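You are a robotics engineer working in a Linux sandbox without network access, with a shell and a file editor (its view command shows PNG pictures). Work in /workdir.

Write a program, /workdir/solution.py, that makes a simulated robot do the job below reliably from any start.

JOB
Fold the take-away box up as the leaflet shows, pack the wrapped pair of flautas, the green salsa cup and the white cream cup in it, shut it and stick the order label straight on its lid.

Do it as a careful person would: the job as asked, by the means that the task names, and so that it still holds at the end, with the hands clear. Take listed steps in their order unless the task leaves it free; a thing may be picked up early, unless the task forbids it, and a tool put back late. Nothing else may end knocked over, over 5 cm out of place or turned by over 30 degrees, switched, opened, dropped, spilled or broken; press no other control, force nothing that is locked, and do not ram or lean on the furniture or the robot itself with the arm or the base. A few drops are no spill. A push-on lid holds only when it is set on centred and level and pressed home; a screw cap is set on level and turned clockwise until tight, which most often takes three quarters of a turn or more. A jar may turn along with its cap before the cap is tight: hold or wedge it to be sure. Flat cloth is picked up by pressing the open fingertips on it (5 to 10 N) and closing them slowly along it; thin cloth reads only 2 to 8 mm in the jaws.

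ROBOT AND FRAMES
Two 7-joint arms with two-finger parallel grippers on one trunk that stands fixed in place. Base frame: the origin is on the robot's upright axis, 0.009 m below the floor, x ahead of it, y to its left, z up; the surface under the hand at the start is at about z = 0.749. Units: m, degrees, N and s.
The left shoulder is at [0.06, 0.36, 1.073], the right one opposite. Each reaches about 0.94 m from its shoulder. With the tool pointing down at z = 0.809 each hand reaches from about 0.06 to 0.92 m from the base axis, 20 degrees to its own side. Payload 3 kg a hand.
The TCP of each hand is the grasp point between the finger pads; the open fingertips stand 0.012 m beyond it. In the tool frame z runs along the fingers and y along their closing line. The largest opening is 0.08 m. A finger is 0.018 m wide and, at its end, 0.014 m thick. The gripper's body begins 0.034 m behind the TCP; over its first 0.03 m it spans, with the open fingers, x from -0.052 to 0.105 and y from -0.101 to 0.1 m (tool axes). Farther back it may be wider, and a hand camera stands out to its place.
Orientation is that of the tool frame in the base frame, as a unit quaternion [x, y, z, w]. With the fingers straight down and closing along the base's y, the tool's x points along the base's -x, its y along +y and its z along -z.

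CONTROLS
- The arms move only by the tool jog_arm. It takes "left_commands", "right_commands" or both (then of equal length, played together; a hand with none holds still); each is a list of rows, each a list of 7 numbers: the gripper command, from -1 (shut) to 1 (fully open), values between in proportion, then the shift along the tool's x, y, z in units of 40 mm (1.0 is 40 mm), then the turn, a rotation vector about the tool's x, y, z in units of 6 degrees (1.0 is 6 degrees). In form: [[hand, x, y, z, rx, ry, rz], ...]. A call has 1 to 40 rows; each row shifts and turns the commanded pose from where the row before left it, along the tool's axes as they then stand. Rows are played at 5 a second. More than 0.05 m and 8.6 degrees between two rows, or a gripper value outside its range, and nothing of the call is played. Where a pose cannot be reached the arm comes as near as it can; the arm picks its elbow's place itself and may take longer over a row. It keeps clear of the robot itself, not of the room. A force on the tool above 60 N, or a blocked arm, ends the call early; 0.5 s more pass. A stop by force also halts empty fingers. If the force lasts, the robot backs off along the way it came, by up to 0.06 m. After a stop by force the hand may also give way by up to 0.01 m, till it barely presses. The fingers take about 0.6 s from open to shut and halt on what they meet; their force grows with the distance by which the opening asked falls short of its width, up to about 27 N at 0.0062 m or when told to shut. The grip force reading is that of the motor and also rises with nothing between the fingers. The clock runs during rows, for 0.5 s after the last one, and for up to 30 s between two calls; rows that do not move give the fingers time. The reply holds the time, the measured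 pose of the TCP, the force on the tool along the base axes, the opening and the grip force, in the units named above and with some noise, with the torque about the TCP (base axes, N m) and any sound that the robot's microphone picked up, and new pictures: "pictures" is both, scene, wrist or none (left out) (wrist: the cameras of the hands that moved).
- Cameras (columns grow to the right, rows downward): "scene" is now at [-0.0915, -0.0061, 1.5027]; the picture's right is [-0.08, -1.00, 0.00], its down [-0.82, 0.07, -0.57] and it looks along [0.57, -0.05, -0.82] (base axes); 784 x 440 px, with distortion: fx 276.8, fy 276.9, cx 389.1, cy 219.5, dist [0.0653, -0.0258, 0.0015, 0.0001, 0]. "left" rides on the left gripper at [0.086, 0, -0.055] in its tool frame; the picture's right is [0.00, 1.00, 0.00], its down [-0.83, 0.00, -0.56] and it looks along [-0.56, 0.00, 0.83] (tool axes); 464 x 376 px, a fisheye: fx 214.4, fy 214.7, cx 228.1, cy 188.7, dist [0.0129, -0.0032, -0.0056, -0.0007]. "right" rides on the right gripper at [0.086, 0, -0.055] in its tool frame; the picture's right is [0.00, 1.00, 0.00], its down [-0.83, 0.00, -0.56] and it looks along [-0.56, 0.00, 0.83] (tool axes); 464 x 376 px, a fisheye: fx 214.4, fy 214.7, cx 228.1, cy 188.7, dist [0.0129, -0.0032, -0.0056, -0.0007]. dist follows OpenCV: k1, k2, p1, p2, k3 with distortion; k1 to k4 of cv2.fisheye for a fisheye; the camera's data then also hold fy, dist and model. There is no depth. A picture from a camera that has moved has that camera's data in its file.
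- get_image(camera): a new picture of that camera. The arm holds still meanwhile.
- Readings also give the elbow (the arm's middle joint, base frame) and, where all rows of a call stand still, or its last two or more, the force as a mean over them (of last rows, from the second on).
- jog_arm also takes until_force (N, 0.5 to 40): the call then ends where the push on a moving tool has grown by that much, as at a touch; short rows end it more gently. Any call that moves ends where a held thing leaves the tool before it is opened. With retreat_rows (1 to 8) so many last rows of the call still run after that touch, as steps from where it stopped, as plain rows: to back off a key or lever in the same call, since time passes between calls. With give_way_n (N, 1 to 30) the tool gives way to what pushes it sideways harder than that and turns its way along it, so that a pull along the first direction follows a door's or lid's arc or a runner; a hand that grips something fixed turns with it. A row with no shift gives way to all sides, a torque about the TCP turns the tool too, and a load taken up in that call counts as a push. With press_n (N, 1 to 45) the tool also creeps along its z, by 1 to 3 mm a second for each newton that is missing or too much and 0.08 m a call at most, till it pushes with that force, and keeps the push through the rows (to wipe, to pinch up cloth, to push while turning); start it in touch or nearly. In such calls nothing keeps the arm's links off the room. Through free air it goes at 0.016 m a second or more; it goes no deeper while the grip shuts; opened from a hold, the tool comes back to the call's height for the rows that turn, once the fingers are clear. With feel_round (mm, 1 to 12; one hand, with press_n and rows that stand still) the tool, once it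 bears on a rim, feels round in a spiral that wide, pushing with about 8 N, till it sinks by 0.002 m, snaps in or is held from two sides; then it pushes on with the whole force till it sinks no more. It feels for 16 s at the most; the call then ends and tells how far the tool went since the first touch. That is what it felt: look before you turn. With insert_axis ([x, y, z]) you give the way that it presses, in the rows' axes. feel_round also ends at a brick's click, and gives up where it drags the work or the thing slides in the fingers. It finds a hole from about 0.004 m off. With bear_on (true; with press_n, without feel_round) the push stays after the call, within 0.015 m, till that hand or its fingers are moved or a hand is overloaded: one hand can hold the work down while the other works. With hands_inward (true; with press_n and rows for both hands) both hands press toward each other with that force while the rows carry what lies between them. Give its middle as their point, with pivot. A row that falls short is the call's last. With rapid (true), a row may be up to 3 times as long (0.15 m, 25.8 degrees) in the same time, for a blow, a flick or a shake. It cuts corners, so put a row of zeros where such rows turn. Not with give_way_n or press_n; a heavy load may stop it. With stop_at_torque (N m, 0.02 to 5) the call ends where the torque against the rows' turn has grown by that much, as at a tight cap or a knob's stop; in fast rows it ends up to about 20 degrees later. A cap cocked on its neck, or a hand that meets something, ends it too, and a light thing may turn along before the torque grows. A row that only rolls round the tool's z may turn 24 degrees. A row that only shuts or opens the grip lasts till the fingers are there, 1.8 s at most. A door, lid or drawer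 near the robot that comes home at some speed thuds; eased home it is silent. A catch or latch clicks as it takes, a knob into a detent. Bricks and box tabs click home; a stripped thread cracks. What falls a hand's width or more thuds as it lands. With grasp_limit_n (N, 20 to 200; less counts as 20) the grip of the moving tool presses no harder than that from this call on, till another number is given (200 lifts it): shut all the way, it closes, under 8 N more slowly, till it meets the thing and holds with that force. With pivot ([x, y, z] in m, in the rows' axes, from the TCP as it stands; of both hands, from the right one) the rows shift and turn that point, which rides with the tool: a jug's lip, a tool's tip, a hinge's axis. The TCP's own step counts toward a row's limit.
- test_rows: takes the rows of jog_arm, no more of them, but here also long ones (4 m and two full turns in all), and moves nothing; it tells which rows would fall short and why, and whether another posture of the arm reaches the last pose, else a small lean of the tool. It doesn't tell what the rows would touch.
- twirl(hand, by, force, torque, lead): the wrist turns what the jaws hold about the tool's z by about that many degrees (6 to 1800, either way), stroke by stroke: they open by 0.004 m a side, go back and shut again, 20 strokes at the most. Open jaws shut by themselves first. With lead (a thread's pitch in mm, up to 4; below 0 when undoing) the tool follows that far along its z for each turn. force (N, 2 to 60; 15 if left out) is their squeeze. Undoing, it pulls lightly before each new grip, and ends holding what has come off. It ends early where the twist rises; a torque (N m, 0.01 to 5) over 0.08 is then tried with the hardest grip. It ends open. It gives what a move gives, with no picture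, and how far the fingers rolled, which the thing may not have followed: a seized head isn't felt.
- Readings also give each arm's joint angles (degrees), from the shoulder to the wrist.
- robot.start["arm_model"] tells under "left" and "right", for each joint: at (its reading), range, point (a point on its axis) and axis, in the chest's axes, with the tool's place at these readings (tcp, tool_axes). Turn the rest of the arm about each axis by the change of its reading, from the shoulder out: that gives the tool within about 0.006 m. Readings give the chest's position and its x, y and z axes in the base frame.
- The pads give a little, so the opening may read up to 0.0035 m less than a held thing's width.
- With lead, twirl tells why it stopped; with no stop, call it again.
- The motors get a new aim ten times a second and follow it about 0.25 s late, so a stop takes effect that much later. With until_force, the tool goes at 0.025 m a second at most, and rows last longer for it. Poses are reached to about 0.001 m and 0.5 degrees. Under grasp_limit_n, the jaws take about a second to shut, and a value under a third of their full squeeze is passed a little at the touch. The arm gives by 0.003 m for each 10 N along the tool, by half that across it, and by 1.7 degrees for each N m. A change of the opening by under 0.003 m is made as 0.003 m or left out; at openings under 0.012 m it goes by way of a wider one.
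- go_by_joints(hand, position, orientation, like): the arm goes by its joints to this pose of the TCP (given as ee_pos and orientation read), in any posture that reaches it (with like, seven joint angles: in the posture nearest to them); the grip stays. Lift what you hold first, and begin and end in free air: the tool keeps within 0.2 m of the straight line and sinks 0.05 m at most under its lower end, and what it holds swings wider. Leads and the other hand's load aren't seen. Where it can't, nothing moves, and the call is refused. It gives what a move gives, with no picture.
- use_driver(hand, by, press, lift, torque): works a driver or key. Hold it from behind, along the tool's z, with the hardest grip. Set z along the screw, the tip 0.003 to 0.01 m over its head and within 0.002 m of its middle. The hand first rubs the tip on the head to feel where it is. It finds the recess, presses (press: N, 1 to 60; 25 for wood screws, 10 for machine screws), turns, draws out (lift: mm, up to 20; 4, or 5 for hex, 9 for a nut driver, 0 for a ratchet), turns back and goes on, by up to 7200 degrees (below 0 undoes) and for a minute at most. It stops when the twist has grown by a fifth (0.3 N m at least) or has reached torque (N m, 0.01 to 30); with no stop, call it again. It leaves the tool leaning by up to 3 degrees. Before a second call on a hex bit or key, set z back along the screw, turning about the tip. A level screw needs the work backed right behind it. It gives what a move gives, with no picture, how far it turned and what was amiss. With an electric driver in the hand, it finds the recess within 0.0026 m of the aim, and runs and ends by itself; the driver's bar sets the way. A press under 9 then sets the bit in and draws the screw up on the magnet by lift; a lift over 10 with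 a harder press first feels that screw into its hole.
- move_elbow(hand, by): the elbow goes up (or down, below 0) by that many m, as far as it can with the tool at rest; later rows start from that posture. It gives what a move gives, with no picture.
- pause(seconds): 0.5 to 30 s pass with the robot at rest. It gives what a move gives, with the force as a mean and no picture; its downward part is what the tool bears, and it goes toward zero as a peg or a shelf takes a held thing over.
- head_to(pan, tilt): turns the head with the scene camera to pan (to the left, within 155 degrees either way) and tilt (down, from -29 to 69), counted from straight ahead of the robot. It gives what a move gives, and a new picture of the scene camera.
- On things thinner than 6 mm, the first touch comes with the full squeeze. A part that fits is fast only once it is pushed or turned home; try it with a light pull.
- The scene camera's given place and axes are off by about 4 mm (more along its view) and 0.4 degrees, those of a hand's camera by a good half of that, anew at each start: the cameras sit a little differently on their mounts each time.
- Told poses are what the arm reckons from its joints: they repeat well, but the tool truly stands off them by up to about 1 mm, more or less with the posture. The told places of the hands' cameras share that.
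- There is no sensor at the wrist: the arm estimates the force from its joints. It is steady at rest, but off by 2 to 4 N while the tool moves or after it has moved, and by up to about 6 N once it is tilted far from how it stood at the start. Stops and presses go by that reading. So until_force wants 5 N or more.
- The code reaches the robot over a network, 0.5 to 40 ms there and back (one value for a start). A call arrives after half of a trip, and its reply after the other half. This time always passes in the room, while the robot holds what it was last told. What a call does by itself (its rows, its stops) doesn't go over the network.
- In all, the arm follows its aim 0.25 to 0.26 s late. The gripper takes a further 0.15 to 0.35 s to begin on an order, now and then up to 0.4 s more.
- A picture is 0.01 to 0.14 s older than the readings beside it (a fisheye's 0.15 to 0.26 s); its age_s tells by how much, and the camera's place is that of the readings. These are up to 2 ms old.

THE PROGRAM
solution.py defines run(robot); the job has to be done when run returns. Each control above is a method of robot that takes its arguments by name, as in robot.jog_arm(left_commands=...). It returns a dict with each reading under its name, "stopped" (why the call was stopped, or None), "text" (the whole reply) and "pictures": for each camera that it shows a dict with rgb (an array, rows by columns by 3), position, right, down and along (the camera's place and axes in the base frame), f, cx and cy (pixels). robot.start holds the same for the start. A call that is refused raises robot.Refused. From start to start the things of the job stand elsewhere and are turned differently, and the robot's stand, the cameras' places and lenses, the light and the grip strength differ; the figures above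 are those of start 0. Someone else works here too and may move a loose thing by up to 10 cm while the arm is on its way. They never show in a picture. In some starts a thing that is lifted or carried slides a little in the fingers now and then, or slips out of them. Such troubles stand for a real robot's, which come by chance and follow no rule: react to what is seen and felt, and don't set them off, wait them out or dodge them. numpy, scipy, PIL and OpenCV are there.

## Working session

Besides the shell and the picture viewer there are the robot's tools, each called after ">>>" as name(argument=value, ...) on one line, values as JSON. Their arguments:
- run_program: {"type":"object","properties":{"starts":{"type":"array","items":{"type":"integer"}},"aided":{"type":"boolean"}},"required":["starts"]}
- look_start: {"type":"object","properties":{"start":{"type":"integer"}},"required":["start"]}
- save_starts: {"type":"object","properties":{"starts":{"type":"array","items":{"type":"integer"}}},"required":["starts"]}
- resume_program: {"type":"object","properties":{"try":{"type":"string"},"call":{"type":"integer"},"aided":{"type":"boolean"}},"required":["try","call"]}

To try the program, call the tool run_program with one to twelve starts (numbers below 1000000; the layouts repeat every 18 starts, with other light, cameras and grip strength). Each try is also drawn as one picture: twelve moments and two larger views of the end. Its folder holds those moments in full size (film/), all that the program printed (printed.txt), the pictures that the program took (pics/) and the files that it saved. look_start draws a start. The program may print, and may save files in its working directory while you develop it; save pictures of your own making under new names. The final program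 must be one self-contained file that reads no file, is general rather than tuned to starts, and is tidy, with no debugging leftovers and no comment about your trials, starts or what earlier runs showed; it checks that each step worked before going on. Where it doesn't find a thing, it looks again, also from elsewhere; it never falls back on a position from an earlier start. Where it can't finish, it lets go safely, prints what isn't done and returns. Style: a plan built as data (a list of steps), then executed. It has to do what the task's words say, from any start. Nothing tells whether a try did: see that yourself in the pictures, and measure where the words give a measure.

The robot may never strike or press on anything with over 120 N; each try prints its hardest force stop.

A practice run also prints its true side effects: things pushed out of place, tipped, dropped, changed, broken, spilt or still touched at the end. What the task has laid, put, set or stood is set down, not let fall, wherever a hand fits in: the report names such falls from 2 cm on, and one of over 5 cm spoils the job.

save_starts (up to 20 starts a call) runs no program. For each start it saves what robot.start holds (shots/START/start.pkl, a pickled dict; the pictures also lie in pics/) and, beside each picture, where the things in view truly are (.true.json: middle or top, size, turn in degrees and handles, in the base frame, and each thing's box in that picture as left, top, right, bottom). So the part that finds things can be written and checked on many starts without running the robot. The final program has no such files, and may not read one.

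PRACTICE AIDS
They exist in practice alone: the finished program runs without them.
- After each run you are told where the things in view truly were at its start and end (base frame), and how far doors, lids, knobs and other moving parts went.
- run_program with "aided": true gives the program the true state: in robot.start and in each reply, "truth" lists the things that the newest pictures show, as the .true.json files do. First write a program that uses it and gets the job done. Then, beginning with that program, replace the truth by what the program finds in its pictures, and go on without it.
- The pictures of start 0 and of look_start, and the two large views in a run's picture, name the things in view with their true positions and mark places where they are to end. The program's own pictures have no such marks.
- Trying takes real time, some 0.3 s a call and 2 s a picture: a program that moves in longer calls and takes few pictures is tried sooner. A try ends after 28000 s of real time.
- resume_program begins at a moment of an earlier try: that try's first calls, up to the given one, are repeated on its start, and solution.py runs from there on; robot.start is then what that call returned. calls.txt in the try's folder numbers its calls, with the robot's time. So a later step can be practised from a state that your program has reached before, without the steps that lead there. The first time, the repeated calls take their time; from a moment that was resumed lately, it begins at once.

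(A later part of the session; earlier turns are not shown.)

>>> run_program(starts=[103,105,106,89,90,91])

```text
start 103: the simulator could not run this start; take another

start 105: the program ran to its end; ended at 744 s after 507 calls; force stops 0; side effects: none; picture: runs/160_start105/film.png
truly, at the start (base frame, m): take-away box middle [0.488, -0.171, 0.737], turned -62.0 degrees; wrapped pair of flautas middle [0.589, 0.214, 0.757], turned 85.0 degrees; take-away box inside top [0.492, -0.169, 0.739], turned -62.0 degrees; green salsa cup middle [0.679, 0.163, 0.756], turned 85.0 degrees; white cream cup middle [0.686, 0.249, 0.756], turned 85.0 degrees; order label middle [0.495, -0.491, 0.811], turned -102.0 degrees; pink prep board middle [0.643, 0.209, 0.74], turned 85.0 degrees; striped tortilla cloth middle [0.781, 0.395, 0.754], its own corners [[0.882, 0.348, 0.74], [0.839, 0.433, 0.743], [0.73, 0.373, 0.743], [0.817, 0.387, 0.758]], 19% lying open; take-away box front wall middle [0.407, -0.215, 0.737], turned to 0.0 degrees (shut 90.0, open 0.0); take-away box right front ear middle [0.466, -0.322, 0.737], turned to -0.0 degrees (shut 90.0, open 0.0); take-away box right outer wall middle [0.55, -0.285, 0.737], turned to 0.0 degrees (shut 90.0, open 0.0); take-away box left lid wing middle [0.599, 0.014, 0.737], turned to 0.0 degrees (shut 90.0, open 0.0); take-away box back wall middle [0.57, -0.127, 0.737], turned to -0.0 degrees (shut 90.0, open 0.0); take-away box right wall top middle [0.566, -0.316, 0.737], turned to 0.0 degrees (shut 90.0, open 0.0); take-away box right back ear middle [0.627, -0.235, 0.737], turned to 0.0 degrees (shut 90.0, open 0.0); take-away box left front ear middle [0.349, -0.107, 0.737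], turned to -0.0 degrees (shut 90.0, open 0.0)
truly, at the end (base frame, m): order label middle [0.457, -0.055, 0.8], turned -90.0 degrees; take-away box right wall top middle [0.457, -0.115, 0.8], turned to 89.4 degrees (shut 90.0, open 0.0); take-away box lid middle [0.458, -0.02, 0.798], turned to 91.5 degrees (shut 90.0, open 0.0); take-away box left wall top middle [0.457, 0.075, 0.8], turned to 91.6 degrees (shut 90.0, open 0.0); take-away box back wall middle [0.518, -0.02, 0.769], turned to 90.7 degrees (shut 90.0, open 0.0); take-away box right outer wall middle [0.457, -0.118, 0.769], turned to 89.6 degrees (shut 90.0, open 0.0); take-away box right lid wing middle [0.458, -0.107, 0.775], turned to 89.1 degrees (shut 90.0, open 0.0); take-away box right inner wall middle [0.457, -0.111, 0.769], turned to 89.9 degrees (shut 90.0, open 0.0); take-away box left inner wall middle [0.457, 0.072, 0.769], turned to 87.8 degrees (shut 90.0, open 0.0); take-away box left outer wall middle [0.457, 0.079, 0.769], turned to 89.6 degrees (shut 90.0, open 0.0); take-away box tuck flap middle [0.398, -0.02, 0.768], turned to 88.1 degrees (shut 90.0, open 0.0); take-away box front wall middle [0.395, -0.02, 0.769], turned to 89.4 degrees (shut 90.0, open 0.0); pink prep board middle [0.643, 0.209, 0.74], turned 85.0 degrees; label feeder middle [0.521, -0.498, 0.773], turned -102.0 degrees
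truly, parts that move: take-away box front wall turns from 90 (shut) to 0 (open) degrees: 0 at the start, -14.1 to 89.7 on the way, 89.4 at the end; take-away box right front ear turns from 90 (shut) to 0 (open) degrees: -0 at the start, -0 to 140.5 on the way, 89.5 at the end; take-away box right outer wall turns from 90 (shut) to 0 (open) degrees: 0 at the start, 0 to 90.9 on the way, 89.6 at the end; take-away box left lid wing turns from 90 (shut) to 0 (open) degrees: 0 at the start, -3.7 to 144 on the way, 89 at the end; take-away box back wall turns from 90 (shut) to 0 (open) degrees: -0 at the start, -0 to 135.5 on the way, 90.7 at the end; take-away box right wall top turns from 90 (shut) to 0 (open) degrees: 0 at the start, 0 to 98.2 on the way, 89.4 at the end; take-away box right back ear turns from 90 (shut) to 0 (open) degrees: 0 at the start, 0 to 129.6 on the way, 89.5 at the end; take-away box left front ear turns from 90 (shut) to 0 (open) degrees: -0 at the start, -0 to 141.3 on the way, 89.5 at the end
The box is folded, packed, shut and labelled.

start 106: the program ran to its end; ended at 738 s after 509 calls; force stops 0; side effects: none; picture: runs/160_start106/film.png
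truly, at the start (base frame, m): take-away box middle [0.429, -0.102, 0.738], turned -96.0 degrees; wrapped pair of flautas middle [0.469, 0.309, 0.757], turned -12.0 degrees; take-away box inside top [0.433, -0.103, 0.739], turned -96.0 degrees; green salsa cup middle [0.41, 0.23, 0.758], turned -12.0 degrees; white cream cup middle [0.49, 0.213, 0.758], turned -12.0 degrees; order label middle [0.426, -0.557, 0.811], turned -72.0 degrees; take-away box right back ear middle [0.507, -0.234, 0.738], turned to 0.0 degrees (shut 90.0, open 0.0); take-away box right outer wall middle [0.415, -0.232, 0.738], turned to 0.0 degrees (shut 90.0, open 0.0); take-away box back wall middle [0.522, -0.112, 0.738], turned to -0.0 degrees (shut 90.0, open 0.0); take-away box right wall top middle [0.412, -0.266, 0.738], turned to 0.0 degrees (shut 90.0, open 0.0); take-away box right lid wing middle [0.602, -0.232, 0.738], turned to 0.0 degrees (shut 90.0, open 0.0); take-away box right inner wall middle [0.408, -0.3, 0.738], turned to 0.0 degrees (shut 90.0, open 0.0); take-away box lid middle [0.613, -0.122, 0.738], turned to -0.0 degrees (shut 90.0, open 0.0); take-away box right front ear middle [0.325, -0.214, 0.738], turned to -0.0 degrees (shut 90.0, open 0.0); take-away box front wall middle [0.337, -0.092, 0.738], turned to 0.0 degrees (shut 90.0, open 0.0); take-away box left back ear middle [0.534, 0.009, 0.738], turned to 0.0 degrees (shut 90.0, open 0.0)
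truly, at the end (base frame, m): order label middle [0.452, -0.054, 0.8], turned -90.0 degrees; take-away box right wall top middle [0.45, -0.114, 0.801], turned to 84.0 degrees (shut 90.0, open 0.0); take-away box lid middle [0.45, -0.018, 0.798], turned to 91.5 degrees (shut 90.0, open 0.0); take-away box left wall top middle [0.448, 0.077, 0.801], turned to 82.7 degrees (shut 90.0, open 0.0); take-away box back wall middle [0.51, -0.018, 0.769], turned to 90.7 degrees (shut 90.0, open 0.0); take-away box right outer wall middle [0.45, -0.117, 0.77], turned to 89.6 degrees (shut 90.0, open 0.0); take-away box right lid wing middle [0.451, -0.106, 0.775], turned to 89.1 degrees (shut 90.0, open 0.0); take-away box right inner wall middle [0.45, -0.11, 0.771], turned to 95.3 degrees (shut 90.0, open 0.0); take-away box left inner wall middle [0.448, 0.073, 0.771], turned to 96.6 degrees (shut 90.0, open 0.0); take-away box left outer wall middle [0.448, 0.08, 0.77], turned to 89.6 degrees (shut 90.0, open 0.0); take-away box tuck flap middle [0.39, -0.019, 0.768], turned to 88.1 degrees (shut 90.0, open 0.0); take-away box front wall middle [0.387, -0.019, 0.769], turned to 89.4 degrees (shut 90.0, open 0.0); pink prep board middle [0.459, 0.259, 0.74], turned -12.0 degrees; label feeder middle [0.451, -0.549, 0.774], turned -72.0 degrees; box leaflet middle [0.892, -0.057, 0.869], turned -93.0 degrees; striped tortilla cloth middle [0.695, 0.37, 0.754], its own corners [[0.8, 0.332, 0.74], [0.75, 0.413, 0.743], [0.646, 0.344, 0.744], [0.732, 0.366, 0.759]], 19% lying open
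truly, parts that move: take-away box right back ear turns from 90 (shut) to 0 (open) degrees: 0 at the start, 0 to 131.1 on the way, 89.6 at the end; take-away box right outer wall turns from 90 (shut) to 0 (open) degrees: 0 at the start, 0 to 90.9 on the way, 89.6 at the end; take-away box back wall turns from 90 (shut) to 0 (open) degrees: -0 at the start, -0 to 135.3 on the way, 90.7 at the end; take-away box right wall top turns from 90 (shut) to 0 (open) degrees: 0 at the start, 0 to 99.2 on the way, 84 at the end; take-away box right lid wing turns from 90 (shut) to 0 (open) degrees: 0 at the start, 0 to 145.7 on the way, 89.1 at the end; take-away box right inner wall turns from 90 (shut) to 0 (open) degrees: 0 at the start, 0 to 117.5 on the way, 95.3 at the end; take-away box lid turns from 90 (shut) to 0 (open) degrees: -0 at the start, -99.1 to 91.5 on the way, 91.5 at the end; take-away box right front ear turns from 90 (shut) to 0 (open) degrees: -0 at the start, -0 to 142.1 on the way, 89.5 at the end
The box is folded, packed, shut and labelled.

start 89: the program ran to its end; ended at 83 s after 52 calls; force stops 1, the hardest at 69 N; side effects: none; picture: runs/160_start89/film.png
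truly, at the start (base frame, m): take-away box middle [0.583, -0.175, 0.742], turned -84.0 degrees; wrapped pair of flautas middle [0.595, 0.194, 0.762], turned -101.0 degrees; take-away box inside top [0.587, -0.175, 0.744], turned -84.0 degrees; green salsa cup middle [0.513, 0.254, 0.762], turned -101.0 degrees; white cream cup middle [0.497, 0.169, 0.762], turned -101.0 degrees; order label middle [0.576, -0.539, 0.816], turned -102.0 degrees; take-away box right outer wall middle [0.598, -0.304, 0.742], turned to 0.0 degrees (shut 90.0, open 0.0); take-away box right wall top middle [0.602, -0.339, 0.742], turned to 0.0 degrees (shut 90.0, open 0.0); take-away box right front ear middle [0.506, -0.307, 0.742], turned to -0.0 degrees (shut 90.0, open 0.0); take-away box right inner wall middle [0.606, -0.373, 0.742], turned to 0.0 degrees (shut 90.0, open 0.0); take-away box right back ear middle [0.688, -0.286, 0.742], turned to 0.0 degrees (shut 90.0, open 0.0); pink prep board middle [0.543, 0.204, 0.745], turned -101.0 degrees; take-away box front wall middle [0.491, -0.185, 0.742], turned to 0.0 degrees (shut 90.0, open 0.0); take-away box left inner wall middle [0.561, 0.023, 0.742], turned to 0.0 degrees (shut 90.0, open 0.0); take-away box back wall middle [0.676, -0.164, 0.742], turned to -0.0 degrees (shut 90.0, open 0.0); label feeder middle [0.602, -0.544, 0.778], turned -102.0 degrees
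truly, at the end (base frame, m): take-away box middle [0.429, -0.16, 0.796], turned -89.0 degrees; wrapped pair of flautas middle [0.595, 0.194, 0.762], turned -101.0 degrees; take-away box inside top [0.433, -0.16, 0.793], turned -89.0 degrees; white cream cup middle [0.497, 0.169, 0.762], turned -101.0 degrees; order label middle [0.576, -0.539, 0.816], turned -102.0 degrees; take-away box left front ear middle [0.381, -0.038, 0.874], turned to 0.1 degrees (shut 90.0, open 0.0); take-away box front wall middle [0.382, -0.16, 0.875], turned to -2.5 degrees (shut 90.0, open 0.0); take-away box left outer wall middle [0.428, -0.03, 0.796], turned to 0.2 degrees (shut 90.0, open 0.0); label feeder middle [0.602, -0.544, 0.778], turned -102.0 degrees; take-away box left wall top middle [0.428, 0.005, 0.796], turned to 0.1 degrees (shut 90.0, open 0.0); take-away box right front ear middle [0.383, -0.283, 0.874], turned to 0.0 degrees (shut 90.0, open 0.0); take-away box left inner wall middle [0.428, 0.039, 0.796], turned to 0.0 degrees (shut 90.0, open 0.0); take-away box right inner wall middle [0.432, -0.359, 0.796], turned to -0.1 degrees (shut 90.0, open 0.0); take-away box left back ear middle [0.489, -0.037, 0.743], turned to -0.0 degrees (shut 90.0, open 0.0); take-away box back wall middle [0.492, -0.159, 0.743], turned to 59.8 degrees (shut 90.0, open 0.0); take-away box right outer wall middle [0.431, -0.29, 0.796], turned to 0.2 degrees (shut 90.0, open 0.0)
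truly, parts that move: take-away box right outer wall turns from 90 (shut) to 0 (open) degrees: 0 at the start, 0 to 1.7 on the way, 0.2 at the end; take-away box right wall top turns from 90 (shut) to 0 (open) degrees: 0 at the start, -0.1 to 0 on the way, -0.1 at the end; take-away box right front ear turns from 90 (shut) to 0 (open) degrees: -0 at the start, -0 to -0 on the way, 0 at the end; take-away box right inner wall turns from 90 (shut) to 0 (open) degrees: 0 at the start, -0.1 to 0 on the way, -0.1 at the end; take-away box right back ear turns from 90 (shut) to 0 (open) degrees: 0 at the start, 0 to 0.1 on the way, 0.1 at the end; take-away box front wall turns from 90 (shut) to 0 (open) degrees: 0 at the start, -10.8 to 31 on the way, -2.5 at the end; take-away box left inner wall turns from 90 (shut) to 0 (open) degrees: 0 at the start, 0 to 0 on the way, 0 at the end; take-away box back wall turns from 90 (shut) to 0 (open) degrees: -0 at the start, -0 to 130 on the way, 59.8 at the end
Trying to bend the back and front walls up: stopped in row 11 (left hand): the force on the tool changed by as much as was asked; the commanded pose now lies on the row's line, as far along as the tool got
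Not done: bend the back and front walls up, hold the front wall, fold the right ears, raise the right side, lock the right side, change hands, fold the left ears, raise the left side, lock the left side, let go, hold the left wall, make room, fold the right wing, let go, hold the right wall, make room, fold the left wing, make room, fold the tuck flap, let go, pack the flautas, push the flautas to the back, pack the salsa cup, push the salsa cup aside, pack the cream cup, hold the right wall, make room, raise the lid, lower the lid, hold the box down, shut the lid, check the lid, take the label, lay the label, press the label, check the lid

start 90: the program ran to its end; ended at 736 s after 505 calls; force stops 0; side effects: none; picture: runs/160_start90/film.png
truly, at the start (base frame, m): take-away box middle [0.387, -0.082, 0.75], turned -80.0 degrees; wrapped pair of flautas middle [0.486, 0.282, 0.77], turned -81.0 degrees; take-away box inside top [0.391, -0.081, 0.752], turned -80.0 degrees; green salsa cup middle [0.379, 0.308, 0.769], turned -81.0 degrees; white cream cup middle [0.393, 0.223, 0.769], turned -81.0 degrees; order label middle [0.407, -0.47, 0.824], turned -85.0 degrees; striped tortilla cloth middle [0.624, 0.428, 0.767], its own corners [[0.728, 0.387, 0.753], [0.68, 0.469, 0.755], [0.574, 0.402, 0.756], [0.661, 0.422, 0.771]], 19% lying open; take-away box left lid wing middle [0.551, 0.059, 0.75], turned to 0.0 degrees (shut 90.0, open 0.0); pink prep board middle [0.428, 0.272, 0.753], turned -81.0 degrees; take-away box right lid wing middle [0.588, -0.159, 0.75], turned to 0.0 degrees (shut 90.0, open 0.0); take-away box right back ear middle [0.498, -0.187, 0.75], turned to 0.0 degrees (shut 90.0, open 0.0); take-away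 box left back ear middle [0.456, 0.054, 0.75], turned to 0.0 degrees (shut 90.0, open 0.0); take-away box right inner wall middle [0.42, -0.278, 0.75], turned to 0.0 degrees (shut 90.0, open 0.0); label feeder middle [0.433, -0.468, 0.786], turned -85.0 degrees; take-away box tuck flap middle [0.655, -0.036, 0.75], turned to -0.0 degrees (shut 90.0, open 0.0); take-away box right wall top middle [0.415, -0.244, 0.75], turned to 0.0 degrees (shut 90.0, open 0.0)
truly, at the end (base frame, m): order label middle [0.421, -0.015, 0.813], turned -90.0 degrees; take-away box right wall top middle [0.419, -0.076, 0.813], turned to 86.1 degrees (shut 90.0, open 0.0); take-away box lid middle [0.418, 0.019, 0.811], turned to 91.5 degrees (shut 90.0, open 0.0); take-away box left wall top middle [0.416, 0.114, 0.813], turned to 89.0 degrees (shut 90.0, open 0.0); take-away box back wall middle [0.479, 0.02, 0.782], turned to 90.7 degrees (shut 90.0, open 0.0); take-away box right outer wall middle [0.419, -0.079, 0.782], turned to 89.6 degrees (shut 90.0, open 0.0); take-away box right lid wing middle [0.42, -0.068, 0.787], turned to 89.1 degrees (shut 90.0, open 0.0); take-away box right inner wall middle [0.419, -0.072, 0.783], turned to 93.2 degrees (shut 90.0, open 0.0); take-away box left inner wall middle [0.416, 0.111, 0.782], turned to 90.3 degrees (shut 90.0, open 0.0); take-away box left outer wall middle [0.416, 0.118, 0.782], turned to 89.6 degrees (shut 90.0, open 0.0); take-away box tuck flap middle [0.359, 0.018, 0.78], turned to 88.1 degrees (shut 90.0, open 0.0); take-away box front wall middle [0.356, 0.018, 0.781], turned to 89.4 degrees (shut 90.0, open 0.0); pink prep board middle [0.428, 0.273, 0.753], turned -81.0 degrees; label feeder middle [0.433, -0.468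, 0.786], turned -86.0 degrees; box leaflet middle [0.822, -0.069, 0.881], turned -96.0 degrees; striped tortilla cloth middle [0.624, 0.428, 0.767], its own corners [[0.728, 0.387, 0.753], [0.68, 0.469, 0.755], [0.574, 0.402, 0.756], [0.661, 0.422, 0.771]], 19% lying open
truly, parts that move: take-away box left lid wing turns from 90 (shut) to 0 (open) degrees: 0 at the start, -4.2 to 145.8 on the way, 89.1 at the end; take-away box right lid wing turns from 90 (shut) to 0 (open) degrees: 0 at the start, 0 to 144.4 on the way, 89.1 at the end; take-away box right back ear turns from 90 (shut) to 0 (open) degrees: 0 at the start, 0 to 129.7 on the way, 89.6 at the end; take-away box left back ear turns from 90 (shut) to 0 (open) degrees: 0 at the start, -0.2 to 137.6 on the way, 89.5 at the end; take-away box right inner wall turns from 90 (shut) to 0 (open) degrees: 0 at the start, 0 to 118.5 on the way, 93.2 at the end; take-away box tuck flap turns from 90 (shut) to 0 (open) degrees: -0 at the start, -0 to 124.4 on the way, 88.1 at the end; take-away box right wall top turns from 90 (shut) to 0 (open) degrees: 0 at the start, 0 to 99.3 on the way, 86.1 at the end; take-away box left inner wall turns from 90 (shut) to 0 (open) degrees: 0 at the start, 0 to 110.3 on the way, 90.3 at the end
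The box is folded, packed, shut and labelled.

start 91: the program ran to its end; ended at 724 s after 503 calls; force stops 0; side effects: none; picture: runs/160_start91/film.png
truly, at the start (base frame, m): take-away box middle [0.5, -0.256, 0.743], turned -62.0 degrees; wrapped pair of flautas middle [0.57, 0.17, 0.762], turned -91.0 degrees; take-away box inside top [0.504, -0.255, 0.744], turned -62.0 degrees; green salsa cup middle [0.477, 0.214, 0.762], turned -91.0 degrees; white cream cup middle [0.475, 0.13, 0.762], turned -91.0 degrees; order label middle [0.431, -0.565, 0.817], turned -98.0 degrees; pink prep board middle [0.516, 0.171, 0.745], turned -91.0 degrees; take-away box left inner wall middle [0.408, -0.08, 0.743], turned to 0.0 degrees (shut 90.0, open 0.0); take-away box right front ear middle [0.476, -0.407, 0.743], turned to -0.0 degrees (shut 90.0, open 0.0); label feeder middle [0.456, -0.568, 0.779], turned -98.0 degrees; take-away box right wall top middle [0.577, -0.402, 0.743], turned to 0.0 degrees (shut 90.0, open 0.0); take-away box right outer wall middle [0.561, -0.372, 0.743], turned to 0.0 degrees (shut 90.0, open 0.0); take-away box right inner wall middle [0.593, -0.433, 0.743], turned to 0.0 degrees (shut 90.0, open 0.0); take-away box left back ear middle [0.525, -0.105, 0.743], turned to 0.0 degrees (shut 90.0, open 0.0); take-away box left wall top middle [0.424, -0.11, 0.743], turned to 0.0 degrees (shut 90.0, open 0.0); take-away box left lid wing middle [0.613, -0.073, 0.743], turned to 0.0 degrees (shut 90.0, open 0.0)
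truly, at the end (base frame, m): order label middle [0.451, -0.09, 0.805], turned -89.0 degrees; take-away box right wall top middle [0.451, -0.147, 0.806], turned to 86.7 degrees (shut 90.0, open 0.0); take-away box lid middle [0.45, -0.052, 0.804], turned to 91.5 degrees (shut 90.0, open 0.0); take-away box left wall top middle [0.448, 0.043, 0.806], turned to 83.8 degrees (shut 90.0, open 0.0); take-away box back wall middle [0.511, -0.051, 0.775], turned to 90.7 degrees (shut 90.0, open 0.0); take-away box right outer wall middle [0.451, -0.151, 0.775], turned to 89.6 degrees (shut 90.0, open 0.0); take-away box right lid wing middle [0.452, -0.14, 0.78], turned to 89.1 degrees (shut 90.0, open 0.0); take-away box right inner wall middle [0.451, -0.144, 0.775], turned to 92.6 degrees (shut 90.0, open 0.0); take-away box left inner wall middle [0.448, 0.039, 0.776], turned to 95.5 degrees (shut 90.0, open 0.0); take-away box left outer wall middle [0.448, 0.046, 0.775], turned to 89.6 degrees (shut 90.0, open 0.0); take-away box tuck flap middle [0.391, -0.053, 0.773], turned to 88.1 degrees (shut 90.0, open 0.0); take-away box front wall middle [0.388, -0.053, 0.774], turned to 89.4 degrees (shut 90.0, open 0.0); pink prep board middle [0.516, 0.171, 0.745], turned -91.0 degrees; label feeder middle [0.457, -0.568, 0.779], turned -98.0 degrees
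truly, parts that move: take-away box left inner wall turns from 90 (shut) to 0 (open) degrees: 0 at the start, 0 to 112.1 on the way, 95.5 at the end; take-away box right front ear turns from 90 (shut) to 0 (open) degrees: -0 at the start, -0 to 139.9 on the way, 89.5 at the end; take-away box right wall top turns from 90 (shut) to 0 (open) degrees: 0 at the start, 0 to 99.4 on the way, 86.7 at the end; take-away box right outer wall turns from 90 (shut) to 0 (open) degrees: 0 at the start, -0.1 to 90.7 on the way, 89.6 at the end; take-away box right inner wall turns from 90 (shut) to 0 (open) degrees: 0 at the start, 0 to 117.1 on the way, 92.6 at the end; take-away box left back ear turns from 90 (shut) to 0 (open) degrees: 0 at the start, 0 to 135.7 on the way, 89.6 at the end; take-away box left wall top turns from 90 (shut) to 0 (open) degrees: 0 at the start, 0 to 99.2 on the way, 83.8 at the end; take-away box left lid wing turns from 90 (shut) to 0 (open) degrees: 0 at the start, -3.7 to 145.2 on the way, 89.1 at the end
The box is folded, packed, shut and labelled.
```

View /workdir/runs/160_start89/film.png

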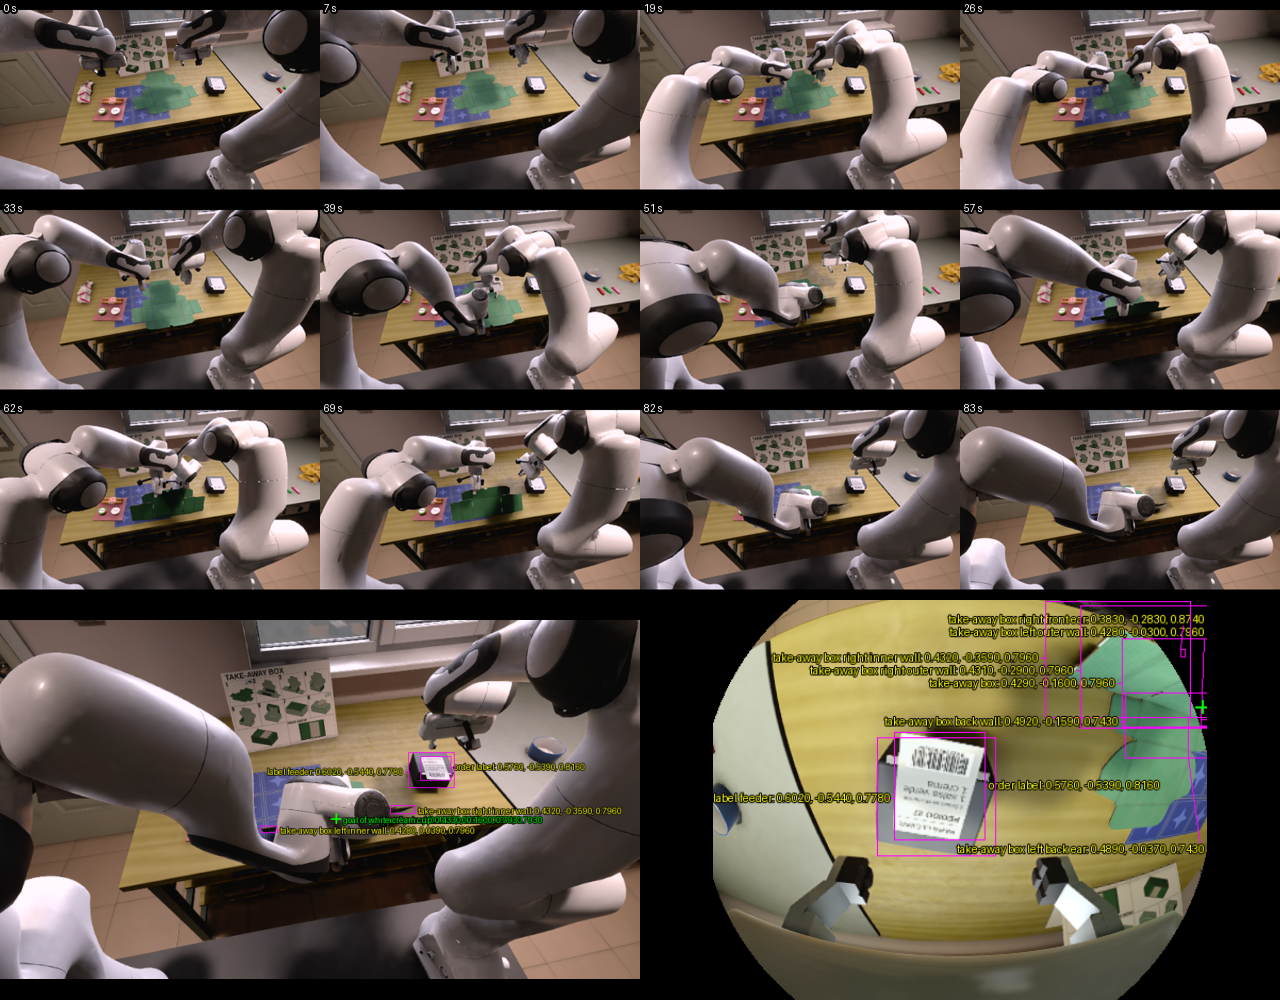

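```bash
cd /workdir && ls runs/ | grep 160; cat runs/160_start89/printed.txt | cut -c1-300; tail -30 runs/160_start89/calls.txt | cut -c1-260; ls runs/160_start103 2>/dev/null
```

```text
160_start105
160_start106
160_start89
160_start90
160_start91
Trying to bend the back and front walls up: stopped in row 11 (left hand): the force on the tool changed by as much as was asked; the commanded pose now lies on the row's line, as far along as the tool got
Not done: bend the back and front walls up, hold the front wall, fold the right ears, raise the right side, lock the right side, change hands, fold the left ears, raise the left side, lock the left side, let go, hold the left wall, make room, fold the right wing, let go, hold the right wall, make ro
23 24.3 s jog_arm
24 26.1 s jog_arm
25 30.7 s jog_arm
26 32.8 s jog_arm
27 33.8 s pause
28 33.9 s get_image
29 33.9 s get_image
30 37.8 s jog_arm
31 39.1 s jog_arm
32 40.6 s jog_arm
33 43.4 s jog_arm
34 44.1 s jog_arm
35 46.5 s jog_arm
36 47.4 s jog_arm
37 48.6 s jog_arm
38 50.6 s jog_arm
39 53.5 s jog_arm
40 54.8 s go_by_joints
41 57.1 s jog_arm
42 59.2 s jog_arm
43 60.4 s jog_arm
44 62.5 s jog_arm
45 65.4 s jog_arm
46 68.7 s jog_arm
47 72.5 s jog_arm
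48 75.3 s jog_arm
49 77.1 s jog_arm
50 79.9 s jog_arm
51 81.8 s jog_arm
52 83.3 s jog_arm
```

```bash
cd /workdir && cat src/a_head.py src/b_motion.py
```

```text
"""Folds the take-away box, packs it, shuts it and labels it.

Lengths are in mm and angles in degrees. The box frame has its origin on the table
under the middle of the box's floor, u (x) toward the lid, v (y) to the left, z up.
"""
import re
from collections import namedtuple
from contextlib import suppress

import cv2
import numpy as np
from scipy import ndimage
from scipy.spatial.transform import Rotation


# ---------------------------------------------------------------- poses and motion

LEFT, RIGHT = 1, -1
NAME = {LEFT: 'left', RIGHT: 'right'}
SHOULDER = {LEFT: np.array([60.0, 360.0]), RIGHT: np.array([60.0, -360.0])}
TIP = 12.0
HOLDING_FORCE, NO_LIMIT = 35, 200
DOWN = np.diag([-1.0, 1.0, -1.0])
MIRROR = np.diag([1.0, -1.0, 1.0])


class Trouble(Exception):
    """A step did not go as planned."""


def sin(angle):
    return np.sin(np.radians(angle))


def cos(angle):
    return np.cos(np.radians(angle))


def wrap(angle, period=360.0):
    return (angle + period / 2) % period - period / 2


def rx(a):
    return np.array([[1, 0, 0], [0, cos(a), -sin(a)], [0, sin(a), cos(a)]])


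def ry(a):
    return np.array([[cos(a), 0, sin(a)], [0, 1, 0], [-sin(a), 0, cos(a)]])


def rz(a):
    return np.array([[cos(a), -sin(a), 0], [sin(a), cos(a), 0], [0, 0, 1]])


def turn_between(a, b):
    """The rotation vector, in a's axes, that turns a into b."""
    return Rotation.from_matrix(a.T @ b).as_rotvec(degrees=True)


class Aim:
    """A place for a point of the hand, with the hand's attitude and opening.

    The attitude is the turn from the upright hand that has its camera toward -x.
    The point is given in tool axes from the middle between the fingertips.
    """

    def __init__(self, place, attitude, opening=0.0, point=(0, 0, 0)):
        self.place = np.array(place, float)
        self.attitude = attitude
        self.opening = opening
        self.point = np.array(point, float)

    @property
    def axes(self):
        return self.attitude @ DOWN

    def at(self, point):
        return self.place + self.axes @ (np.array(point, float) - self.point)

    def but(self, shift=(0, 0, 0), back=0.0, opening=None):
        """The same aim, shifted, drawn back along the fingers or opened otherwise."""
        return Aim(self.place + shift - back * self.axes[:, 2], self.attitude,
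                   self.opening if opening is None else opening, self.point)

    def turned(self, turn, about):
        return Aim(turn @ (self.place - about) + about, turn @ self.attitude, self.opening, self.point)

    def on(self, side):
        """This aim, written for the right side, on the given side."""
        if side == RIGHT:
            return self
        return Aim(MIRROR @ self.place, MIRROR @ self.attitude @ MIRROR, self.opening, MIRROR @ self.point)


class Frame:
    """An upright frame on the table."""

    def __init__(self, x, y, z, yaw):
        self.origin = np.array([x, y, z], float)
        self.yaw = float(yaw)

    def to_base(self, points):
        return np.asarray(points, float) @ rz(self.yaw).T + self.origin

    def from_base(self, points):
        return (np.asarray(points, float) - self.origin) @ rz(self.yaw)

    def gap(self, other):
        """How far a point 60 mm from the origin may move on the way to the other frame."""
        return np.linalg.norm(self.origin - other.origin) + 60 * abs(sin(self.yaw - other.yaw))

    def aim(self, aim):
        return Aim(self.to_base(aim.place), rz(self.yaw) @ aim.attitude, aim.opening, aim.point)


BASE = Frame(0, 0, 0, 0)


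def lean_and_yaw(attitude, side):
    """Splits an attitude into a lean and a yaw within the wrist's range on that side."""
    up = attitude[:, 2]
    axis = np.array([-up[1], up[0], 0.0])
    lean = axis * np.arctan2(np.hypot(*up[:2]), up[2]) / max(np.hypot(*up[:2]), 1e-9)
    rest = Rotation.from_rotvec(-lean).as_matrix() @ attitude
    return lean, wrap(np.degrees(np.arctan2(rest[1, 0], rest[0, 0])) + 45 * side) - 45 * side


def row(start, end):
    """The jog row that leads from one aim to the next."""
    shift = (end.at((0, 0, -TIP)) - start.at((0, 0, -TIP))) @ start.axes
    return [end.opening / 40 - 1, *(shift / 40), *(turn_between(start.axes, end.axes) / 6)]


def between(side, start, end, count, ease=False):
    """So many evenly spaced aims from start to end. With ease the opening changes evenly too."""
    (lean0, yaw0), (lean1, yaw1) = lean_and_yaw(start.attitude, side), lean_and_yaw(end.attitude, side)
    origin, opening = start.at(end.point), start.opening if ease else end.opening
    return [Aim(origin + share * (end.place - origin),
                Rotation.from_rotvec(lean0 + share * (lean1 - lean0)).as_matrix() @ rz(yaw0 + share * (yaw1 - yaw0)),
                opening + share * (end.opening - opening), end.point) for share in np.arange(1, count + 1) / count]


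def row_count(side, start, end, speed, ease):
    way = max(np.linalg.norm(end.place - start.at(end.point)), ease * abs(end.opening - start.opening))
    count = max(1, int(np.ceil(way / (speed / 5))))
    while True:
        aims = [start] + between(side, start, end, count)
        rows = np.array([row(a, b) for a, b in zip(aims, aims[1:])])
        if np.linalg.norm(rows[:, 1:4], axis=1).max() < 1.15 and np.linalg.norm(rows[:, 4:], axis=1).max() < 1.35:
            return count
        count += 1


class Arms:
    """Plays lists of aims as rows, and keeps the commanded poses and the last readings."""

    def __init__(self, robot):
        self.robot = robot
        self.reading = robot.start
        self.clicks = 0
        self.aim = {side: self.measured(side, min(self.width(side), 80.0)) for side in NAME}

    def measured(self, side, opening=None):
        axes = Rotation.from_quat(self.reading[NAME[side] + '_orientation']).as_matrix()
        place = 1000 * np.array(self.reading[NAME[side] + '_ee_pos']) + TIP * axes[:, 2]
        return Aim(place, axes @ DOWN, self.aim[side].opening if opening is None else opening)

    def width(self, side):
        return 1000 * self.reading[NAME[side] + '_gripper_width']

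    def squeeze(self, side):
        return self.reading[NAME[side] + '_grasp_force']

    def force(self, side):
        return np.array(self.reading.get(NAME[side] + '_mean force', self.reading[NAME[side] + '_force']))

    def take(self, reply):
        """Keeps a reply's readings and tells why its call was stopped, if it was."""
        self.reading = reply
        self.clicks += sum(line.count('click') for line in reply['text'].splitlines() if line.startswith('heard'))
        return reply['stopped']

    def rest(self, seconds):
        self.take(self.robot.pause(seconds=seconds))

    def steps(self, paths, speed, ease=False):
        """One aim a row for each hand, so that the hands pass their aims in step."""
        paths = {side: [self.aim[side]] + path for side, path in paths.items()}
        steps = {side: [] for side in paths}
        for i in range(max(map(len, paths.values())) - 1):
            legs = {side: (path[min(i, len(path) - 1)], path[min(i + 1, len(path) - 1)]) for side, path in paths.items()}
            count = max(row_count(side, *leg, speed, ease) for side, leg in legs.items())
            for side, leg in legs.items():
                steps[side] += between(side, *leg, count, ease)
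        if ease:  # the fingers lag behind the arm, so they get their orders a row early
            steps = {side: [a.but(opening=b.opening) for a, b in zip(aims, aims[1:] + aims[-1:])]
                     for side, aims in steps.items()}
        return steps

    def arrive(self, side, aims):
        """Notes the commanded pose. Rows are relative, so it is taken from the readings where it may have strayed."""
        aim, now = aims[-1], self.measured(side, aims[-1].opening)
        way, miss = (np.linalg.norm(now.place - other.at((0, 0, 0))) for other in (self.aim[side], aim))
        fell_short = re.search(NAME[side] + ' hand out of reach', self.reading['text'])
        free = np.linalg.norm(self.force(side)) < 6
        strayed = miss > 1.2 or np.linalg.norm(turn_between(aim.axes, now.axes)) > 0.8
        self.aim[side] = now if strayed and (free and way > 80 or fell_short and (free or miss > 8)) else aim

    def move(self, paths, frame=BASE, speed=240.0, wait=0, ease=False, **options):
        """Leads the hands through their lists of aims. Tells whether a touch ended it.

        After a jolt the hands go on once, slowly and feeling for an obstacle. They also go on where a thing is reported
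        as lost, which card that slides between open fingers is too: the grips are checked by their width.
        """
        steps = self.steps({side: [frame.aim(aim) for aim in path] for side, path in paths.items()}, speed, ease)
        steps = {side: aims + aims[-1:] * wait for side, aims in steps.items()}
        seeks_touch, jolted = 'until_force' in options, False
        if all(aims[0].opening for aims in steps.values()):
            options['grasp_limit_n'] = NO_LIMIT
        while any(steps.values()):
            commands = {NAME[side] + '_commands': [row(a, b) for a, b in zip([self.aim[side]] + aims, aims[:40])]
                        for side, aims in steps.items()}
            stop = self.take(self.robot.jog_arm(**commands, **options))
            if not stop:
                for side, aims in steps.items():
                    self.arrive(side, aims[:40])
                steps = {side: aims[40:] for side, aims in steps.items()}
                continue
            asked, self.aim = self.aim, {side: self.measured(side, min(self.width(side), 80.0)) for side in NAME}
            for side in NAME:
                self.aim[side].opening = steps.get(side, [asked[side]])[-1].opening
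            if seeks_touch and 'as much as was asked' in stop:
                return True
            if 'passed its limit' in stop and not (jolted or seeks_touch):
                jolted, options['until_force'] = True, 40
            elif 'left the tool' not in stop:
                raise Trouble(stop)
            done = int(re.search(r'row (\d+)', stop).group(1)) if 'row ' in stop else 40
            rest = {side: steps[side][done:] or steps[side][-1:] if side in steps else [asked[side]] for side in NAME}
            steps = self.steps(rest, 25.0 if jolted else max(speed, 60.0))
        return False

    def settle_arm(self, side, aim, like):
        """Takes the hand to an aim by the arm's joints, into a posture like the given one."""
        stop = self.take(self.robot.go_by_joints(
            hand=NAME[side], position=(aim.at((0, 0, -TIP)) / 1000).tolist(),
            orientation=Rotation.from_matrix(aim.axes).as_quat().tolist(), like=like))
        self.aim[side] = self.measured(side)
        if stop:
            raise Trouble(stop)

    def untwist(self, side):
        """Swings a free arm's elbow back into the upright plane; left alone it wanders into a joint's limit."""
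        for _ in range(2):
            shoulder, lift, twist, *rest = map(float, self.reading[NAME[side] + '_joint angles'])
            if abs(twist) > 20:
                with suppress(self.robot.Refused):
                    self.settle_arm(side, self.aim[side], [shoulder + twist, lift, 0.0, *rest])

    def lift_elbow(self, side):
        """Raises an elbow that has swung far aside, while its hand stays where it is."""
        for _ in range(2):
            if abs(self.reading[NAME[side] + '_joint angles'][2]) > 32:
                self.take(self.robot.move_elbow(hand=NAME[side], by=0.1))
```

```bash
cd /workdir && sed -n 1,215p src/g_job.py
```

```text
# ---------------------------------------------------------------- the work

Load = namedtuple('Load', 'grip spot')


def both(*aims):
    return {side: list(aims) for side in NAME}


def need(condition, trouble):
    if not condition:
        raise Trouble(trouble)


class Job:
    """The steps of the job. Each raises Trouble where it did not work."""

    def __init__(self, robot):
        self.robot = robot
        self.arms = Arms(robot)
        self.eyes = Eyes(robot, self.arms)
        self.gauge_views, self.edge, self.work_x = [], None, None
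        self.holder = None  # the side whose hand holds the box
        self.bearing = None  # the aim with which the right hand holds the box down
        self.astride = False  # whether the left hand holds the lid
        self.load = None  # the food in the left hand
        self.cup_width = None
        self.slips = 0  # how many times the food at hand slid out of the fingers
        self.label_slip = 0, 0  # how far the held label lies ahead and is turned

    def move(self, paths, frame=None, **options):
        return self.arms.move({side: [aim.on(side) for aim in aims] for side, aims in paths.items()},
                              frame or self.eyes.box, **options)

    def hand(self, side, frame=None):
        return lambda *aims, **options: self.move({side: aims}, frame, **options)

    def stand_by(self, side, *aims):
        """Takes a free hand through open air to where it waits or looks."""
        self.hand(side)(*aims)
        self.arms.untwist(side)

    def here(self, side):
        """The hand's aim in the box frame, written for the right hand."""
        aim, box = self.arms.aim[side], self.eyes.box
        return Aim(box.from_base(aim.at((0, 0, 0))), rz(-box.yaw) @ aim.attitude, aim.opening).on(side)

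    def see_box(self, sides, *loose):
        """Measures the box with the cameras of these free hands; where that fails, again from higher up."""
        cameras = [NAME[side] for side in sides]
        try:
            return self.eyes.find_box(self.eyes.look(*cameras), *loose)
        except Trouble:
            aims = {side: self.arms.aim[side] for side in sides}
            self.arms.move({side: [aim.but((0, 0, 80))] for side, aim in aims.items()}, speed=120)
            views = self.eyes.look(*cameras, 'scene')
            return self.eyes.find_box(views, *loose)

    def box_moved(self, sides, *loose):
        """Checks that the box still stands where it was, and follows it if not."""
        known = self.eyes.box
        if self.see_box(sides, *loose) > 6:
            return True
        self.eyes.box = known
        return False

    def search(self, side, places, height, find, what):
        """Looks down on one place after the other, till find gives something for the views and the place."""
        for place in places:
            self.arms.move({side: [looking_at(side, place, self.eyes.box.origin[2] + height)]})
            self.arms.untwist(side)
            found = find(self.eyes.look(NAME[side]), place)
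            if found is not None:
                return found
        raise Trouble(f'the {what} is not to be seen')

    def holds(self, side, least, most, what):
        """Checks a grip by its width, and limits its force till the hand opens again."""
        need(least < self.arms.width(side) < most, f'the {NAME[side]} hand does not hold {what}')
        if self.arms.squeeze(side) > HOLDING_FORCE + 3:
            self.hand(side)(self.here(side), grasp_limit_n=HOLDING_FORCE)

    def pinch(self, side, aim, what):
        """Grips a single card. The jaws first set it straight, since a plain shut halts on slanted card."""
        for openings in ((3.2,), (12, 4.2), (12, 3.2)):
            for opening in openings:
                self.hand(side)(aim.but(opening=opening), wait=4)
            self.hand(side)(aim.but(opening=0), wait=1)
            if self.arms.width(side) < 3.6:
                break
        self.holds(side, 1.5, 5, what)

    def roomy_place(self, x, left_reach, right_reach, y=-20.0):
        """The box's frame at that x, as near y as the board and the label feeder allow."""
        board, feeder = rim(self.eyes.board), rim(self.eyes.label.to_base(FEEDER))
        most = np.min(board[:, 1] - np.interp(board[:, 0] - x, *left_reach))
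        least = np.max(feeder[:, 1] + np.interp(feeder[:, 0] - x, *right_reach))
        spare = np.clip((most - least) / 2, 0, 15)
        return Frame(x, min(max(y, least + spare), most - spare), self.eyes.box.origin[2], 0)

    def carry(self, side, left_reach, right_reach):
        """Takes the held box to where the next work has room. It is lifted a little, or its contents would wander."""
        hand, grip = self.hand(side), self.here(side)
        hand(grip.but((0, 0, 2.5)))
        self.eyes.box = self.roomy_place(self.work_x, left_reach, right_reach)
        hand(grip.but((0, 0, 2.5)), speed=60)
        hand(grip)
        self.holds(side, 7, 12, 'the side wall')

    def back_off(self):
        """The hands that don't hold the box draw back along their fingers and rise."""
        clear = (self.eyes.box.origin[2] if self.eyes.box else 0) + 150
        for side in NAME:
            aim = self.arms.aim[side]
            if side != self.holder and aim.place[2] < clear:
                out = aim.but(back=50)
                self.arms.move({side: [out, out.but((0, 0, max(clear - out.place[2], 0)))]}, speed=80)

    def give_up(self):
        """Sets down what is carried, opens the hands and takes them clear."""
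        if self.load:
            self.back_off()
            hand, grip = self.hand(LEFT, self.load.spot), self.load.grip
            self.hand(LEFT)(self.here(LEFT).but((0, 0, 40)), speed=100)
            hand(upright(0, 0, 180, grip), upright(0, 0, 40, grip), speed=100)
            hand(upright(0, 0, 2, grip), speed=15, until_force=6)
        self.holder = self.load = None
        self.arms.move({side: [aim.but(opening=min(self.arms.width(side) + 20, 80))] for side, aim in self.arms.aim.items()},
                       wait=4)
        self.back_off()

    # ---- the flat blank

    def survey(self):
        """Finds the blank, the board, the label and the table's edge, and gauges the hand cameras on the blank."""
        eyes = self.eyes
        views = eyes.views_in(self.robot.start)
        for pan in (20, -20):
            if eyes.find_blank(views):
                break
            reply = self.robot.head_to(pan=pan, tilt=55)
            views += eyes.views_in(reply)
        need(eyes.box or eyes.find_blank(views), 'the flat box is not to be seen')
        scene = [view for view in views if view.camera == 'scene']
        middle = Frame(*eyes.box.to_base((60, 0, 0)), 0)
        over = {LEFT: middle.to_base((-30, 380, BOARD)), RIGHT: middle.to_base((-30, -380, FEEDER_HEIGHT))}
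        board, label = eyes.find_board(scene, over[LEFT], 300), eyes.find_label(scene, over[RIGHT], 260)
        over = {LEFT: over[LEFT] if board is None else board.mean(0), RIGHT: label.origin if label else over[RIGHT]}
        self.arms.move({side: [looking_at(side, over[side], middle.origin[2] + 220)] for side in NAME})
        close = eyes.look('left', 'right')
        self.gauge_views = [view for view in views if view.camera != 'scene'] + close
        for aim in (upright(-40, -190, 260, 80, 90), upright(20, -150, 170, 80, 170)):
            self.move(both(aim), middle)
            self.gauge_views += eyes.look('left', 'right')
        eyes.gauge(self.gauge_views, 15)

        table = eyes.box.origin[2]
        self.edge = find_table_edge(scene + self.gauge_views[4:], table) or find_table_edge(self.gauge_views, table)
        need(self.edge, "the table's edge is not to be seen")
        over[LEFT][2], over[RIGHT][2] = table + BOARD, table + FEEDER_HEIGHT
        eyes.board, eyes.label = eyes.find_board(close[:1], over[LEFT]), eyes.find_label(close[1:], over[RIGHT])
        if eyes.board is None:
            eyes.board = self.search(LEFT, round_about(over[LEFT]), 240, eyes.find_board, 'board')
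        eyes.label = eyes.label or self.search(RIGHT, round_about(over[RIGHT]), 200, eyes.find_label, 'label')
        eyes.food = dict.fromkeys((FLAUTAS, SALSA, CREAM), Frame(*eyes.board.mean(0), 0))

    def slide_to_edge(self):
        """The hands, set into notches of the blank, slide it till its front wall overhangs the table."""
        def corners(*poses):
            return {side: [(in_corner(-side, *pose) if turned_right else in_gap(*pose)).but((0, 0, lift[side]))
                           for pose in poses] for side in NAME}

        eyes, lift = self.eyes, dict.fromkeys(NAME, 0.0)
        turned_right = eyes.box.yaw < -12
        self.move(corners((130, 10)))
        self.see_box(NAME)
        for _ in range(4):
            self.move(corners((25, 10)))
            if self.see_box(NAME) < 5:
                break
            self.gauge_views = []
        self.move(corners((7, 10)), speed=60)
        need(self.move(corners((-10, 10)), speed=10, until_force=6), 'the table was not felt')
        self.move({side: [self.here(side).but((0, 0, -1.5))] for side in NAME}, wait=1)
        touch = {side: self.arms.measured(side).at((-9, 0, 0))[2] for side in NAME}
        eyes.box.origin[2] = table = np.mean(list(touch.values()))
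        if self.gauge_views:
            eyes.gauge(self.gauge_views, 0.2)
        self.gauge_views, eyes.box.origin[2] = [], table
        lift = {side: touch[side] - table for side in NAME}
        self.move(corners((0.5, 10), (0.5, 1)), speed=30)

        goal = eyes.box
        for _ in range(3):
            goal = self.roomy_place(goal.origin[0] + 102 - self.edge.from_base(goal.origin)[0], FLAP_SWEEP, FLAP_SWEEP)
        goal.yaw, self.work_x = self.edge.yaw, np.clip(450, goal.origin[0] + 5, goal.origin[0] + 95)
        way = np.linspace([*eyes.box.origin, eyes.box.yaw], [*goal.origin, goal.yaw], 11)[1:]
        self.arms.move({side: [Frame(*pose).aim(aims[0].on(side)) for pose in way]
                        for side, aims in corners((0.5, 1)).items()}, speed=50)
        eyes.box = goal
        self.move(corners((1, 6), (130, 6)), speed=100)
        self.see_box(NAME)
        miss = *goal.from_base(eyes.box.origin)[:2], eyes.box.yaw - goal.yaw
        need(np.all(np.abs(miss) < (8, 16, 4)), 'the flat box did not follow to the table edge')

    def take_front_wall(self):
        left, right = self.hand(LEFT), self.hand(RIGHT)
        clear = under_front_edge(0, 10, radius=192)
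        self.move({RIGHT: [ON_BACK_WALL.but((0, -60, 100)), ON_BACK_WALL.but((0, 0, 10))],
                   LEFT: [upright(-60, -130, 110, 80, 90), clear.but((0, 0, 30))]})
        right(ON_BACK_WALL.but((0, 0, -7)), speed=30)
        left(clear, under_front_edge(0, 10), speed=40)
        left(*[under_front_edge(*pose) for pose in ((2, 16), (5, 25), (10, 35), (20, 38, 4), (30, 38, 7.5), (42, 36, 10))],
```

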